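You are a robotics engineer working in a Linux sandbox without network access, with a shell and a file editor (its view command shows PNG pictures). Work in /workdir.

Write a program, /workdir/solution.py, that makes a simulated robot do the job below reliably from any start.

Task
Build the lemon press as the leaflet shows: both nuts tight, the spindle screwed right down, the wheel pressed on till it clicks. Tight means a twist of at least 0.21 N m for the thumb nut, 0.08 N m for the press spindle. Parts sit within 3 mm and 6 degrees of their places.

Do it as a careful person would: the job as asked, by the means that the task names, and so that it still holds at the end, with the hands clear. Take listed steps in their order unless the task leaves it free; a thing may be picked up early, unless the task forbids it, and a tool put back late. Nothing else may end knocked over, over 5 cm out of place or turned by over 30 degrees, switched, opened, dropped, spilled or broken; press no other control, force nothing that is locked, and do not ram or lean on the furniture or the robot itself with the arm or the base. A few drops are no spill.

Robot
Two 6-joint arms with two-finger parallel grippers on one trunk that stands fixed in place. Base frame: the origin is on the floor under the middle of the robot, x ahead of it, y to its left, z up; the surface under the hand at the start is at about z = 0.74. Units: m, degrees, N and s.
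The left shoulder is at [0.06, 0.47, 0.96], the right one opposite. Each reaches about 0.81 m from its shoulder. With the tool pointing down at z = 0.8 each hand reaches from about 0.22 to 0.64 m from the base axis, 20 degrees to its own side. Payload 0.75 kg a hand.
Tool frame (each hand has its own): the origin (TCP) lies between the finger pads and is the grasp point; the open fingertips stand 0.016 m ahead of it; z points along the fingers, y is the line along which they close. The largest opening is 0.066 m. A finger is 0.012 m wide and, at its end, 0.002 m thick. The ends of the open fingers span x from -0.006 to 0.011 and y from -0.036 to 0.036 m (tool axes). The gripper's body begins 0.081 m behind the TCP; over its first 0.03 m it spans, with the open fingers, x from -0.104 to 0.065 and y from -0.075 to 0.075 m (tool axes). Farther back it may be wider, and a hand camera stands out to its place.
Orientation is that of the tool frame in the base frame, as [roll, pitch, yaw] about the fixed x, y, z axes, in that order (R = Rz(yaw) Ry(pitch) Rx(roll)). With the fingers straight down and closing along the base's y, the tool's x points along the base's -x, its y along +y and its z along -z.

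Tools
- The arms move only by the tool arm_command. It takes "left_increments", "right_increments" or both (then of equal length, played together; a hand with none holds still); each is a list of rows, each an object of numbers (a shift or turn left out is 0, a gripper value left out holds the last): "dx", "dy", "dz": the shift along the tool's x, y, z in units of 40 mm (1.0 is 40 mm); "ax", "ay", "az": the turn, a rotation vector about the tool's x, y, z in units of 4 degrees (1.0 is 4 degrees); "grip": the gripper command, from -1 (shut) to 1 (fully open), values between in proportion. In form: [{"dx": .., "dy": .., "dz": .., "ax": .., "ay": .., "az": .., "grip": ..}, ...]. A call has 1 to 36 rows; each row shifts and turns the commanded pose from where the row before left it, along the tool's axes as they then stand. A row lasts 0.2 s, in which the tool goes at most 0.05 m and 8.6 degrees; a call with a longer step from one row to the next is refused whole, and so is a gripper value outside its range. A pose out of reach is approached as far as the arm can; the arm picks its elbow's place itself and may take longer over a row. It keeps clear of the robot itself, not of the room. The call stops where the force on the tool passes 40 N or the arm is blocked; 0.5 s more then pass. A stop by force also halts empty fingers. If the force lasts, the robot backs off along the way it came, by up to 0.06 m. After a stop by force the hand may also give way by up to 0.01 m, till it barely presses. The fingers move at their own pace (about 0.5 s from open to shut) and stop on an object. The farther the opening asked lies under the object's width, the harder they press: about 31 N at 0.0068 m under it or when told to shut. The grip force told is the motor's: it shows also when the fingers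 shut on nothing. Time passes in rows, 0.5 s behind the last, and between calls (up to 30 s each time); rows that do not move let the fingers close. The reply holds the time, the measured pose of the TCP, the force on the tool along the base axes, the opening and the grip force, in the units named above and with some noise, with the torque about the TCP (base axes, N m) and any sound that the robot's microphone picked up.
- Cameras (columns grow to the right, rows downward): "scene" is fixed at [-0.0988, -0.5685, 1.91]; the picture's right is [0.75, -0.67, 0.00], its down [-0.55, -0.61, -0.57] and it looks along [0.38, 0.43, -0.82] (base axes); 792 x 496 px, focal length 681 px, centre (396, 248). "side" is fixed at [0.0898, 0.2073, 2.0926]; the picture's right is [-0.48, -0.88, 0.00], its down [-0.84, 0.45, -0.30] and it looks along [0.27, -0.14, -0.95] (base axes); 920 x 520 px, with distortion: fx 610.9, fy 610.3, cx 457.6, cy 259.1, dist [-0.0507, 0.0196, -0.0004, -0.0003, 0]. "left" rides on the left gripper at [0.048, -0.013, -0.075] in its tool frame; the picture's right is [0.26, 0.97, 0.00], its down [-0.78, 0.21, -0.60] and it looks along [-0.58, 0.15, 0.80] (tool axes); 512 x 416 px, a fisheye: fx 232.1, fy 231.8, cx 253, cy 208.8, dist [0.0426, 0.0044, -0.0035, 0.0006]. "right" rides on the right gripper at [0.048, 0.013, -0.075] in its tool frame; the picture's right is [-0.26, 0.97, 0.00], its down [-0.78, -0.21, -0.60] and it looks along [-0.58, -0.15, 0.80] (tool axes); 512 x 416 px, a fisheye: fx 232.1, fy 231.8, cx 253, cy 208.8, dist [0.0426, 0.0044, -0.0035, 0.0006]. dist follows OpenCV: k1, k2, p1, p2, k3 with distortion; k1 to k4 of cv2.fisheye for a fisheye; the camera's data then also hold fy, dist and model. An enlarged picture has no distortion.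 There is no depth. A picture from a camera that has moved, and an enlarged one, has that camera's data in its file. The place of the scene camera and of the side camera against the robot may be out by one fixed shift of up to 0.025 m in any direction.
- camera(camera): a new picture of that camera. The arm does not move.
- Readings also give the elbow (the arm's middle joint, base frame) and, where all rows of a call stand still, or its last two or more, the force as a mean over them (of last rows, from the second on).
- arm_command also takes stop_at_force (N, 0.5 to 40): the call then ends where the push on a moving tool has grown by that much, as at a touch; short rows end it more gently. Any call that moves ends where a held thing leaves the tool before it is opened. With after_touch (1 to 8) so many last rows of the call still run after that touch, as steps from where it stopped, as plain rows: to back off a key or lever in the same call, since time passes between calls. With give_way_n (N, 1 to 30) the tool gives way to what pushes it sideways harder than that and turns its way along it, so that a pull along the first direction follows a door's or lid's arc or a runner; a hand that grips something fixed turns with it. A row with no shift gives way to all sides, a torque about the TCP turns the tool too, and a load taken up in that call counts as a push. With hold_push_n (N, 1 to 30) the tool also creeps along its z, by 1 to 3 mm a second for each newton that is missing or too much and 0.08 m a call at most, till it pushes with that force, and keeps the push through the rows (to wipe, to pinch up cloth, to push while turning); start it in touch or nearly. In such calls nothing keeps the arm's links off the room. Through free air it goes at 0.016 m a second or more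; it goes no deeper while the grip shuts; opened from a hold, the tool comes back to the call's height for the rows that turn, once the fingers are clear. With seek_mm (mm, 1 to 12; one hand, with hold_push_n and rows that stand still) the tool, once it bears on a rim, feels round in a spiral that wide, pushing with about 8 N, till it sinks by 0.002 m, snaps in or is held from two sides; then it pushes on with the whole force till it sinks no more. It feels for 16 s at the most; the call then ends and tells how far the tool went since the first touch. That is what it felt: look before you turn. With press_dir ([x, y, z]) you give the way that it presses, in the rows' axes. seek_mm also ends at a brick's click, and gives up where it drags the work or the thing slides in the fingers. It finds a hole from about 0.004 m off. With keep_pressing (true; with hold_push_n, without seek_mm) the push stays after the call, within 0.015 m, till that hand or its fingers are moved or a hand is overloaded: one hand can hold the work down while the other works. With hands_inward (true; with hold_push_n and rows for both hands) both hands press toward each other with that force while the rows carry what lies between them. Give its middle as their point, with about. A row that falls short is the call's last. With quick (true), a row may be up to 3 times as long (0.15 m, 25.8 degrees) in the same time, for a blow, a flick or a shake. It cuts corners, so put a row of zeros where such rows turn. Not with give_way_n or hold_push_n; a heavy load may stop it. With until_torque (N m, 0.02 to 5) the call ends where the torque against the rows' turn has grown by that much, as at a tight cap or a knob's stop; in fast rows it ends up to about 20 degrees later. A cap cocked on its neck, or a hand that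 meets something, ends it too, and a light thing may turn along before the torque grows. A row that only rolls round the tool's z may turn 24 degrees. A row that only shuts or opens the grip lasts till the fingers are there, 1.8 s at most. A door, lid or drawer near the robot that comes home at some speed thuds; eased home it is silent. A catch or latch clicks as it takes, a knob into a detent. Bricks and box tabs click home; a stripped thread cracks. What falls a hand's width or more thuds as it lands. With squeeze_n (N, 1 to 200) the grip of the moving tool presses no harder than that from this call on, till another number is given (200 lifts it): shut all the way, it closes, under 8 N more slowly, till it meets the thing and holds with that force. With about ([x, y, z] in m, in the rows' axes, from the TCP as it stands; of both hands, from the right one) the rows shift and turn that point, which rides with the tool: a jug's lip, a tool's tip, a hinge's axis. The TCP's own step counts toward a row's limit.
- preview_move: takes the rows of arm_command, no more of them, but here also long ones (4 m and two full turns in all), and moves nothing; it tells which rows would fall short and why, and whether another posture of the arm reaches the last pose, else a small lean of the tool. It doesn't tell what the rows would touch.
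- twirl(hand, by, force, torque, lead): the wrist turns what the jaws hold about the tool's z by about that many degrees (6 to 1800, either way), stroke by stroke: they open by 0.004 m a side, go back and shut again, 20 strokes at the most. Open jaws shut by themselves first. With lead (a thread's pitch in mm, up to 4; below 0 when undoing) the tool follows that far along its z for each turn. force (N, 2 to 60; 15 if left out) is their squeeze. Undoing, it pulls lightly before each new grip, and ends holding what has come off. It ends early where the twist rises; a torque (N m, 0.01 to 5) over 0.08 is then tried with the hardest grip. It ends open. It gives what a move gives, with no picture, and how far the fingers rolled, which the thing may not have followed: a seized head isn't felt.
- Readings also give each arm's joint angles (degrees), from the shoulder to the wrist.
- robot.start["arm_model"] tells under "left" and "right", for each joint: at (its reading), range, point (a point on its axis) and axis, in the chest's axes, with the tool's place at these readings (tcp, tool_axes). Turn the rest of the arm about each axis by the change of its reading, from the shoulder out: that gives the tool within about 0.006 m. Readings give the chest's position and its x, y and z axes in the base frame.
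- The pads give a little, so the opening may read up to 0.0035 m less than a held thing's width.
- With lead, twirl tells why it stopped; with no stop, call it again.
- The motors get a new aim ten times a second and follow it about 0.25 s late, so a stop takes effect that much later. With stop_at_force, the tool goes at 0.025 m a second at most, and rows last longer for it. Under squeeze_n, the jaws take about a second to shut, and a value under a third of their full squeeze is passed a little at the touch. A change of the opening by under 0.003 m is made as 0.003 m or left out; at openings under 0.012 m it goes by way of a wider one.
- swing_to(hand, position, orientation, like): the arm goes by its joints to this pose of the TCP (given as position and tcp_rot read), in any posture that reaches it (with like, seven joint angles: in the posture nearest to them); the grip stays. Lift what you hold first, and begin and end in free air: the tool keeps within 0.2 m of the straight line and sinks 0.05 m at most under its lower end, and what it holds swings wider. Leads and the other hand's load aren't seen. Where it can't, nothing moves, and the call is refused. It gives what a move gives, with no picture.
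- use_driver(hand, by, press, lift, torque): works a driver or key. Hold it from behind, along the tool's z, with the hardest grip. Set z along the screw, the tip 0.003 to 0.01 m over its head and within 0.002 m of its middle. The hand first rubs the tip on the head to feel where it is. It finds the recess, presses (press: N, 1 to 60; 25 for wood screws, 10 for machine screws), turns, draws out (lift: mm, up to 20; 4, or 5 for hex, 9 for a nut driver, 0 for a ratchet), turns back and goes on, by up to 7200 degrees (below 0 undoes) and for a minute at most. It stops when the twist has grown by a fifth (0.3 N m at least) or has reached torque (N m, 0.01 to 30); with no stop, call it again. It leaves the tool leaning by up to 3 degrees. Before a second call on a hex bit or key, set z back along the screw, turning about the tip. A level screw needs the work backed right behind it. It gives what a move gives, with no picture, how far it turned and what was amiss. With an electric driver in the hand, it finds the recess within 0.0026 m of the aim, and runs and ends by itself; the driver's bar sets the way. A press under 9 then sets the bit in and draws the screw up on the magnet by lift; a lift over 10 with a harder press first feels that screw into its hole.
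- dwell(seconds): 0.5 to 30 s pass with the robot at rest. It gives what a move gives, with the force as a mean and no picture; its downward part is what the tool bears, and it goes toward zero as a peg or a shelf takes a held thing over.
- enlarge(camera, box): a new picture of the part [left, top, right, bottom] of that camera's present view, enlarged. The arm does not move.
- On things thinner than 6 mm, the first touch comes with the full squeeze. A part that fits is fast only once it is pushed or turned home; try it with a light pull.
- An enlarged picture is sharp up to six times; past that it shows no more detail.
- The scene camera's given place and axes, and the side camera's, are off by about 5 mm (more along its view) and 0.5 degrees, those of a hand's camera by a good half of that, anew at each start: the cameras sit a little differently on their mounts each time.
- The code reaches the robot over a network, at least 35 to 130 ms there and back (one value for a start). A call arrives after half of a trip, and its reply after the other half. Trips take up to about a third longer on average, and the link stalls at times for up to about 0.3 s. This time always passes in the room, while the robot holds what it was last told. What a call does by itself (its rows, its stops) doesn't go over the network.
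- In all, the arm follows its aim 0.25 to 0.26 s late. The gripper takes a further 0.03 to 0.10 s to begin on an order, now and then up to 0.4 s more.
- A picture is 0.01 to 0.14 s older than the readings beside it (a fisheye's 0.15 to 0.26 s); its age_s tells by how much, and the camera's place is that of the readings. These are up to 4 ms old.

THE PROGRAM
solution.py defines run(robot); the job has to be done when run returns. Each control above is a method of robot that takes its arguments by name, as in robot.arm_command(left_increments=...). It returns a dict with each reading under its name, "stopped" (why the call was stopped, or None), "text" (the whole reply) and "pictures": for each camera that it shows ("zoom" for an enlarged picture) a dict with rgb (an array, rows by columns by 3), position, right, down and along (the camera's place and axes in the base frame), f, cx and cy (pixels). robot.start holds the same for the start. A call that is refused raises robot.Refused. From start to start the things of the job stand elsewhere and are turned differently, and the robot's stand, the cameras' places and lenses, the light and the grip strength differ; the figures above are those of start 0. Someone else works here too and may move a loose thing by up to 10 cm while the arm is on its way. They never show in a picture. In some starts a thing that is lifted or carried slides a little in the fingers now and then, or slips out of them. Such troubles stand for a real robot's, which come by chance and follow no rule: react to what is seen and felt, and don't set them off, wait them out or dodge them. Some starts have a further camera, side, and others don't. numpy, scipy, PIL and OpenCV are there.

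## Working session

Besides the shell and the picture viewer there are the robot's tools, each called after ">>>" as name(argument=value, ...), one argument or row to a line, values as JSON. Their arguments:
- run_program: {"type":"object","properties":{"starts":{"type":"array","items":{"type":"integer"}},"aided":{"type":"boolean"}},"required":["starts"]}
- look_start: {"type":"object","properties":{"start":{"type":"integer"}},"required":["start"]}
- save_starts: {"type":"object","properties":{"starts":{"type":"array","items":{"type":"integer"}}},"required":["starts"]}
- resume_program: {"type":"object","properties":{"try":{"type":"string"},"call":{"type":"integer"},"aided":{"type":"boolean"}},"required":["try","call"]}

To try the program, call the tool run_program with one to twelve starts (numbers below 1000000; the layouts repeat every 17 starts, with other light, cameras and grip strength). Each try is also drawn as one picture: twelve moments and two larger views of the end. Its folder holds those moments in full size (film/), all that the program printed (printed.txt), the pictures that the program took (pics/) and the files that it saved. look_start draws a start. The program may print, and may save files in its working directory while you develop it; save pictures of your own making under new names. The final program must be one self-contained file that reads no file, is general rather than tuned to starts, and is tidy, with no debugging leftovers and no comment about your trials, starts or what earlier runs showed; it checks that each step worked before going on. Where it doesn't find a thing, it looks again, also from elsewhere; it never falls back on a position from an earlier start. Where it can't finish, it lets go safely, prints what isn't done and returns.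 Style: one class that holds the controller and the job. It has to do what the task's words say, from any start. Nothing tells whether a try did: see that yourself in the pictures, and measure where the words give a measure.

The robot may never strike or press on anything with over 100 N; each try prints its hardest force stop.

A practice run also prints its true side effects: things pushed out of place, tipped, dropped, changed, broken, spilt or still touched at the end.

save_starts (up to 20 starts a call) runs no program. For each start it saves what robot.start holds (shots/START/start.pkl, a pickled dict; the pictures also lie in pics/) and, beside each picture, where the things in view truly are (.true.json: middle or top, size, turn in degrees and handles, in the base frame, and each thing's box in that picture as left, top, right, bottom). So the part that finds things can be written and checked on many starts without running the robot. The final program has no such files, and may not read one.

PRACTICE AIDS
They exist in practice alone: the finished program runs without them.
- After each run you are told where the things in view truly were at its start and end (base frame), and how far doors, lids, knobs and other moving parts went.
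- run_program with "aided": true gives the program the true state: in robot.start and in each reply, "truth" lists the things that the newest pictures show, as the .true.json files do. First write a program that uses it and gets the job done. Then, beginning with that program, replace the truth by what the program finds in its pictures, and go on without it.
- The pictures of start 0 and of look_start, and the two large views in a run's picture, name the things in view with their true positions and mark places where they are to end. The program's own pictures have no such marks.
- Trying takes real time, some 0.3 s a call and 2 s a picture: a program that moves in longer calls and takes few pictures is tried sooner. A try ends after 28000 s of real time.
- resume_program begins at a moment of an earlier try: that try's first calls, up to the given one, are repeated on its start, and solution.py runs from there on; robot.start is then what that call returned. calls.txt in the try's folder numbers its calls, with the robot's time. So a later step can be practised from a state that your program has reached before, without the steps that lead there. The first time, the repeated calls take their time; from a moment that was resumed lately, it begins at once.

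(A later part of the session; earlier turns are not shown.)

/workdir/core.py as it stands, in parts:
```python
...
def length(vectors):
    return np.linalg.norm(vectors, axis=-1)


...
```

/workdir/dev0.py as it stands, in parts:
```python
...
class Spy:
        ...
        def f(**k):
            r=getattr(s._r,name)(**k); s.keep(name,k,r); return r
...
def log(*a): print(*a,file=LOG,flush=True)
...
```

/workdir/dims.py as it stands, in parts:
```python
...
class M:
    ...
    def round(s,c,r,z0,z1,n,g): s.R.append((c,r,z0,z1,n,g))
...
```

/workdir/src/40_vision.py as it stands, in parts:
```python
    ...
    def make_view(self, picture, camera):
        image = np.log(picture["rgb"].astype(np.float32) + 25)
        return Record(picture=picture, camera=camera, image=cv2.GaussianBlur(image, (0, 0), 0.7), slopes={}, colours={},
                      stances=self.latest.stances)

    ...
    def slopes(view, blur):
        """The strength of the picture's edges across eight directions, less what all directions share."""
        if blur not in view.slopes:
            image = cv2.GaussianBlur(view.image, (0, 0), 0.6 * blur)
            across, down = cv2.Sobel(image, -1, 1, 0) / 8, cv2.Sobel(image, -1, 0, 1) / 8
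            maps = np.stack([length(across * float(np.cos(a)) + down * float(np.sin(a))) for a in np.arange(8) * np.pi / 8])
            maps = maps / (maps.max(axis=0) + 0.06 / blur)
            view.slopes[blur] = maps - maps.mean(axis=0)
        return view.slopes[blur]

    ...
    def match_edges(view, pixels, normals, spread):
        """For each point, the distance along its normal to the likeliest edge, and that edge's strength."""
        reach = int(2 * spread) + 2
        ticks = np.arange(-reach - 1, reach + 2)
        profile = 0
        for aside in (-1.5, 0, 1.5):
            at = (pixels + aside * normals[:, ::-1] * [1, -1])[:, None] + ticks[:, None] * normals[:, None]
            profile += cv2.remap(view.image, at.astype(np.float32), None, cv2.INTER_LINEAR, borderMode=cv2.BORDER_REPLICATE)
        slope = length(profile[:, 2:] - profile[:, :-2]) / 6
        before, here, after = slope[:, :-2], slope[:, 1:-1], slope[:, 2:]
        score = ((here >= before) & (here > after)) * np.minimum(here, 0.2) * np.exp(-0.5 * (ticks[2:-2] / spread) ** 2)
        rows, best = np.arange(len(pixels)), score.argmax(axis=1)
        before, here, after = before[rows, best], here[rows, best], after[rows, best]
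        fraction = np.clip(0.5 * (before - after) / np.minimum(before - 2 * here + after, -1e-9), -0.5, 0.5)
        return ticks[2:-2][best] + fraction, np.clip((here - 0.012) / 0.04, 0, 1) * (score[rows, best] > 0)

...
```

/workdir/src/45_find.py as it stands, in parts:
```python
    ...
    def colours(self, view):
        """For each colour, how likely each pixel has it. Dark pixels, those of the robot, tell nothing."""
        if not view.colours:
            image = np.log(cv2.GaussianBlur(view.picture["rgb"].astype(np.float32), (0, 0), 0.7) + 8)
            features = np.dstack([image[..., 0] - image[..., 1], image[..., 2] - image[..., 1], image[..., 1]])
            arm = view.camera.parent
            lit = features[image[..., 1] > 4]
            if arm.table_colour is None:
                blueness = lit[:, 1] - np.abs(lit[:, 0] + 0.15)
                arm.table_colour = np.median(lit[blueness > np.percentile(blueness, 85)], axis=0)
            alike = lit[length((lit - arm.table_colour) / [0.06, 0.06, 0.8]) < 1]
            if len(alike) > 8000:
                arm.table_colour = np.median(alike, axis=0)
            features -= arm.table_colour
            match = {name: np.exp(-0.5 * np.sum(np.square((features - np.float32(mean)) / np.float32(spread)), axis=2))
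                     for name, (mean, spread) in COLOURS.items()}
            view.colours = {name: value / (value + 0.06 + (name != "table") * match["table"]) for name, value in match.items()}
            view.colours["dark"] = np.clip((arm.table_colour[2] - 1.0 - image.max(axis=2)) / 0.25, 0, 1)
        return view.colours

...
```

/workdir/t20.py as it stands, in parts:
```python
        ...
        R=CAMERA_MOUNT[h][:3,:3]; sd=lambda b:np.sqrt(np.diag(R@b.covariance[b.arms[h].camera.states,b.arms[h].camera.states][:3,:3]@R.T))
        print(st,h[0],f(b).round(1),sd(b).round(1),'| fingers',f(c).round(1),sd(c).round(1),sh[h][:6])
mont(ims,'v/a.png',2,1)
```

View /workdir/v/a.png

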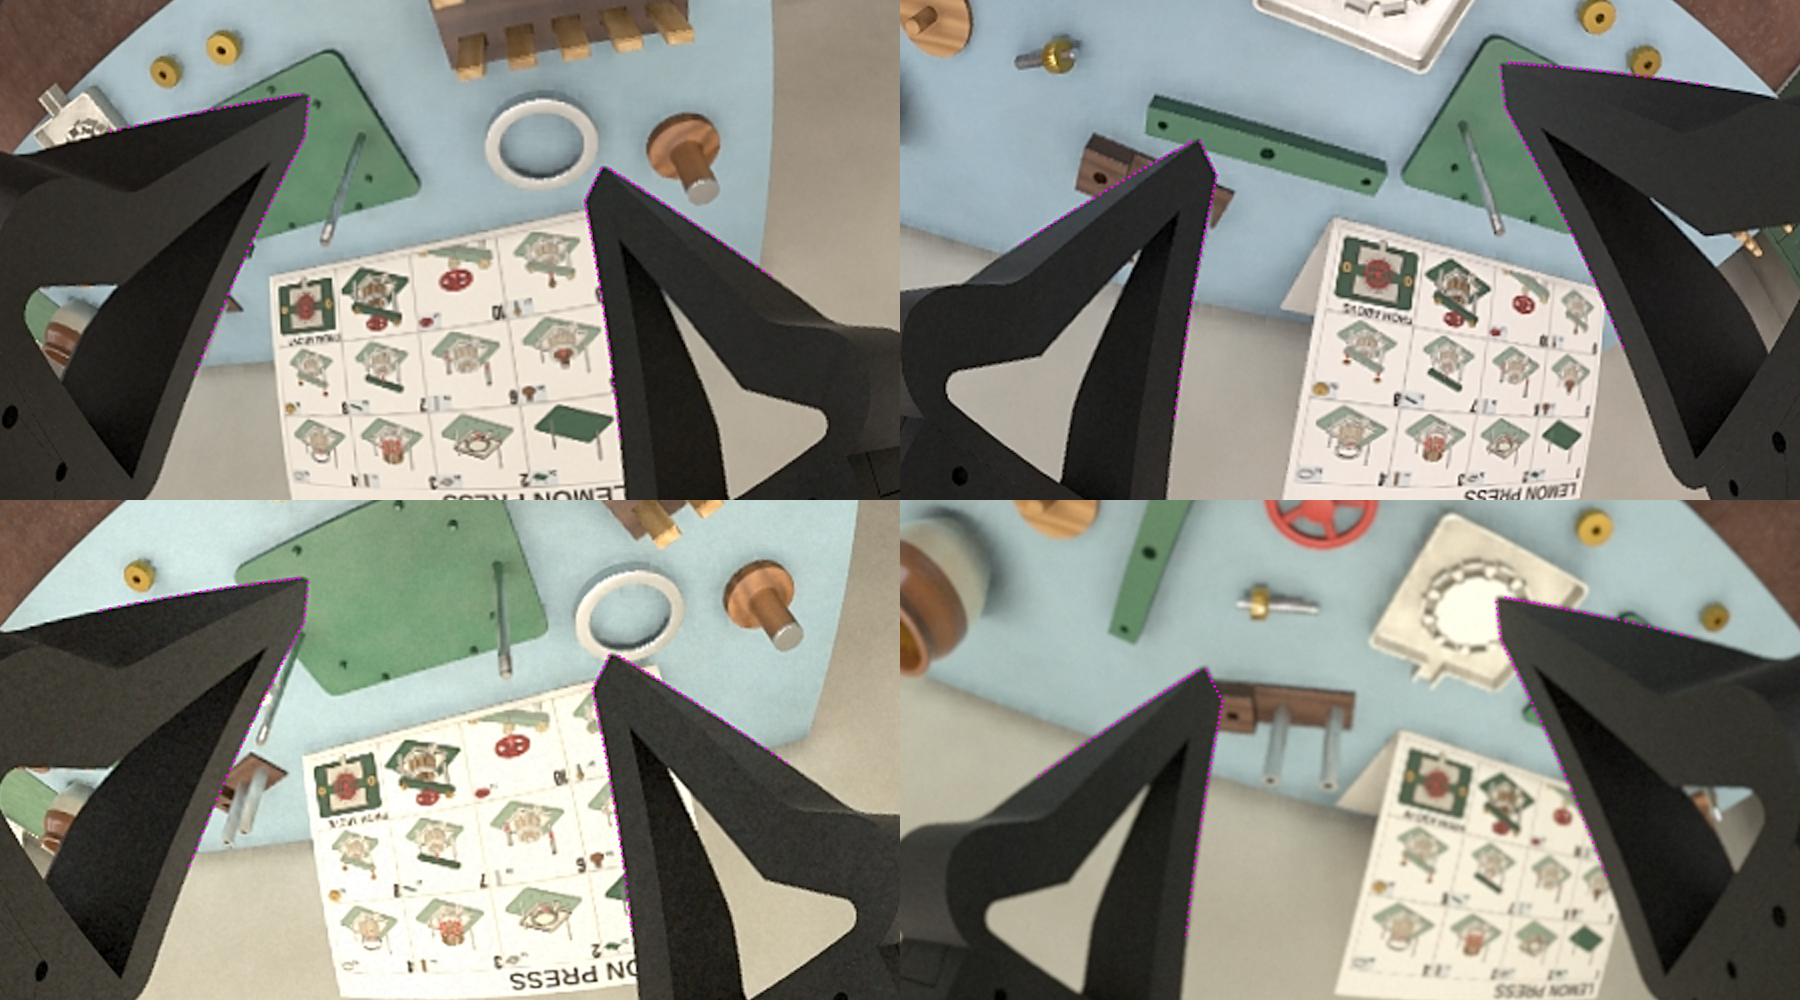

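```bash
cd /workdir && python3 - <<'EOF'
p='/workdir/src/40_vision.py'; s=open(p).read()
s=s.replace('''        image = np.log(picture["rgb"].astype(np.float32) + 25)
        return Record(picture=picture, camera=camera, image=cv2.GaussianBlur(image, (0, 0), 0.7), slopes={}, colours={},
                      stances=self.latest.stances)''','''        image = cv2.GaussianBlur(picture["rgb"].astype(np.float32), (0, 0), 0.7)
        return Record(picture=picture, camera=camera, image=image, slopes={}, colours={}, stances=self.latest.stances)''')
s=s.replace("image = cv2.GaussianBlur(view.image, (0, 0), 0.6 * blur)","image = np.log(cv2.GaussianBlur(view.image, (0, 0), 0.6 * blur) + 25)")
s=s.replace("slope = length(profile[:, 2:] - profile[:, :-2]) / 6","slope = length((profile[:, 2:] - profile[:, :-2]) / (profile.mean(axis=1, keepdims=True) + 75)) / 2")
open(p,'w').write(s)
p='/workdir/src/45_find.py'; s=open(p).read()
s=s.replace('np.log(cv2.GaussianBlur(view.picture["rgb"].astype(np.float32), (0, 0), 0.7) + 8)','np.log(view.image + 8)')
open(p,'w').write(s)
s=open('t20.py').read()
s=s.replace("        print(st,h[0]","        E.append(f(c)-f(b)); 0 and print(st,h[0]").replace("ims=[]","ims=[];E=[]")+"print(np.round(E,1).T,np.mean(E,0),np.std(E,0))\n"
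open('t20.py','w').write(s)
EOF
python3 t20.py
```

```text
[[-0.3 -0.7  0.2 -0.2 -0.6 -0.2 -1.  -0.3 -0.  -1.  -0.9 -0.2 -0.5 -1.3 -0.6 -1.3  0.   0.2]
 [-0.8  0.2 -0.3 -0.8 -0.2 -1.3  0.2  0.  -0.8 -1.1  0.1 -0.  -0.9  0.4 -1.4 -0.1 -0.1 -0.2]
 [-0.3 -0.6 -2.9 -0.7 -1.1  1.4 -1.3 -2.1 -0.7  0.5 -2.  -2.1 -1.3  2.1  1.2 -1.6 -0.7 -0.6]] [-0.4671 -0.4081 -0.7194] [0.4597 0.5344 1.289 ]
```

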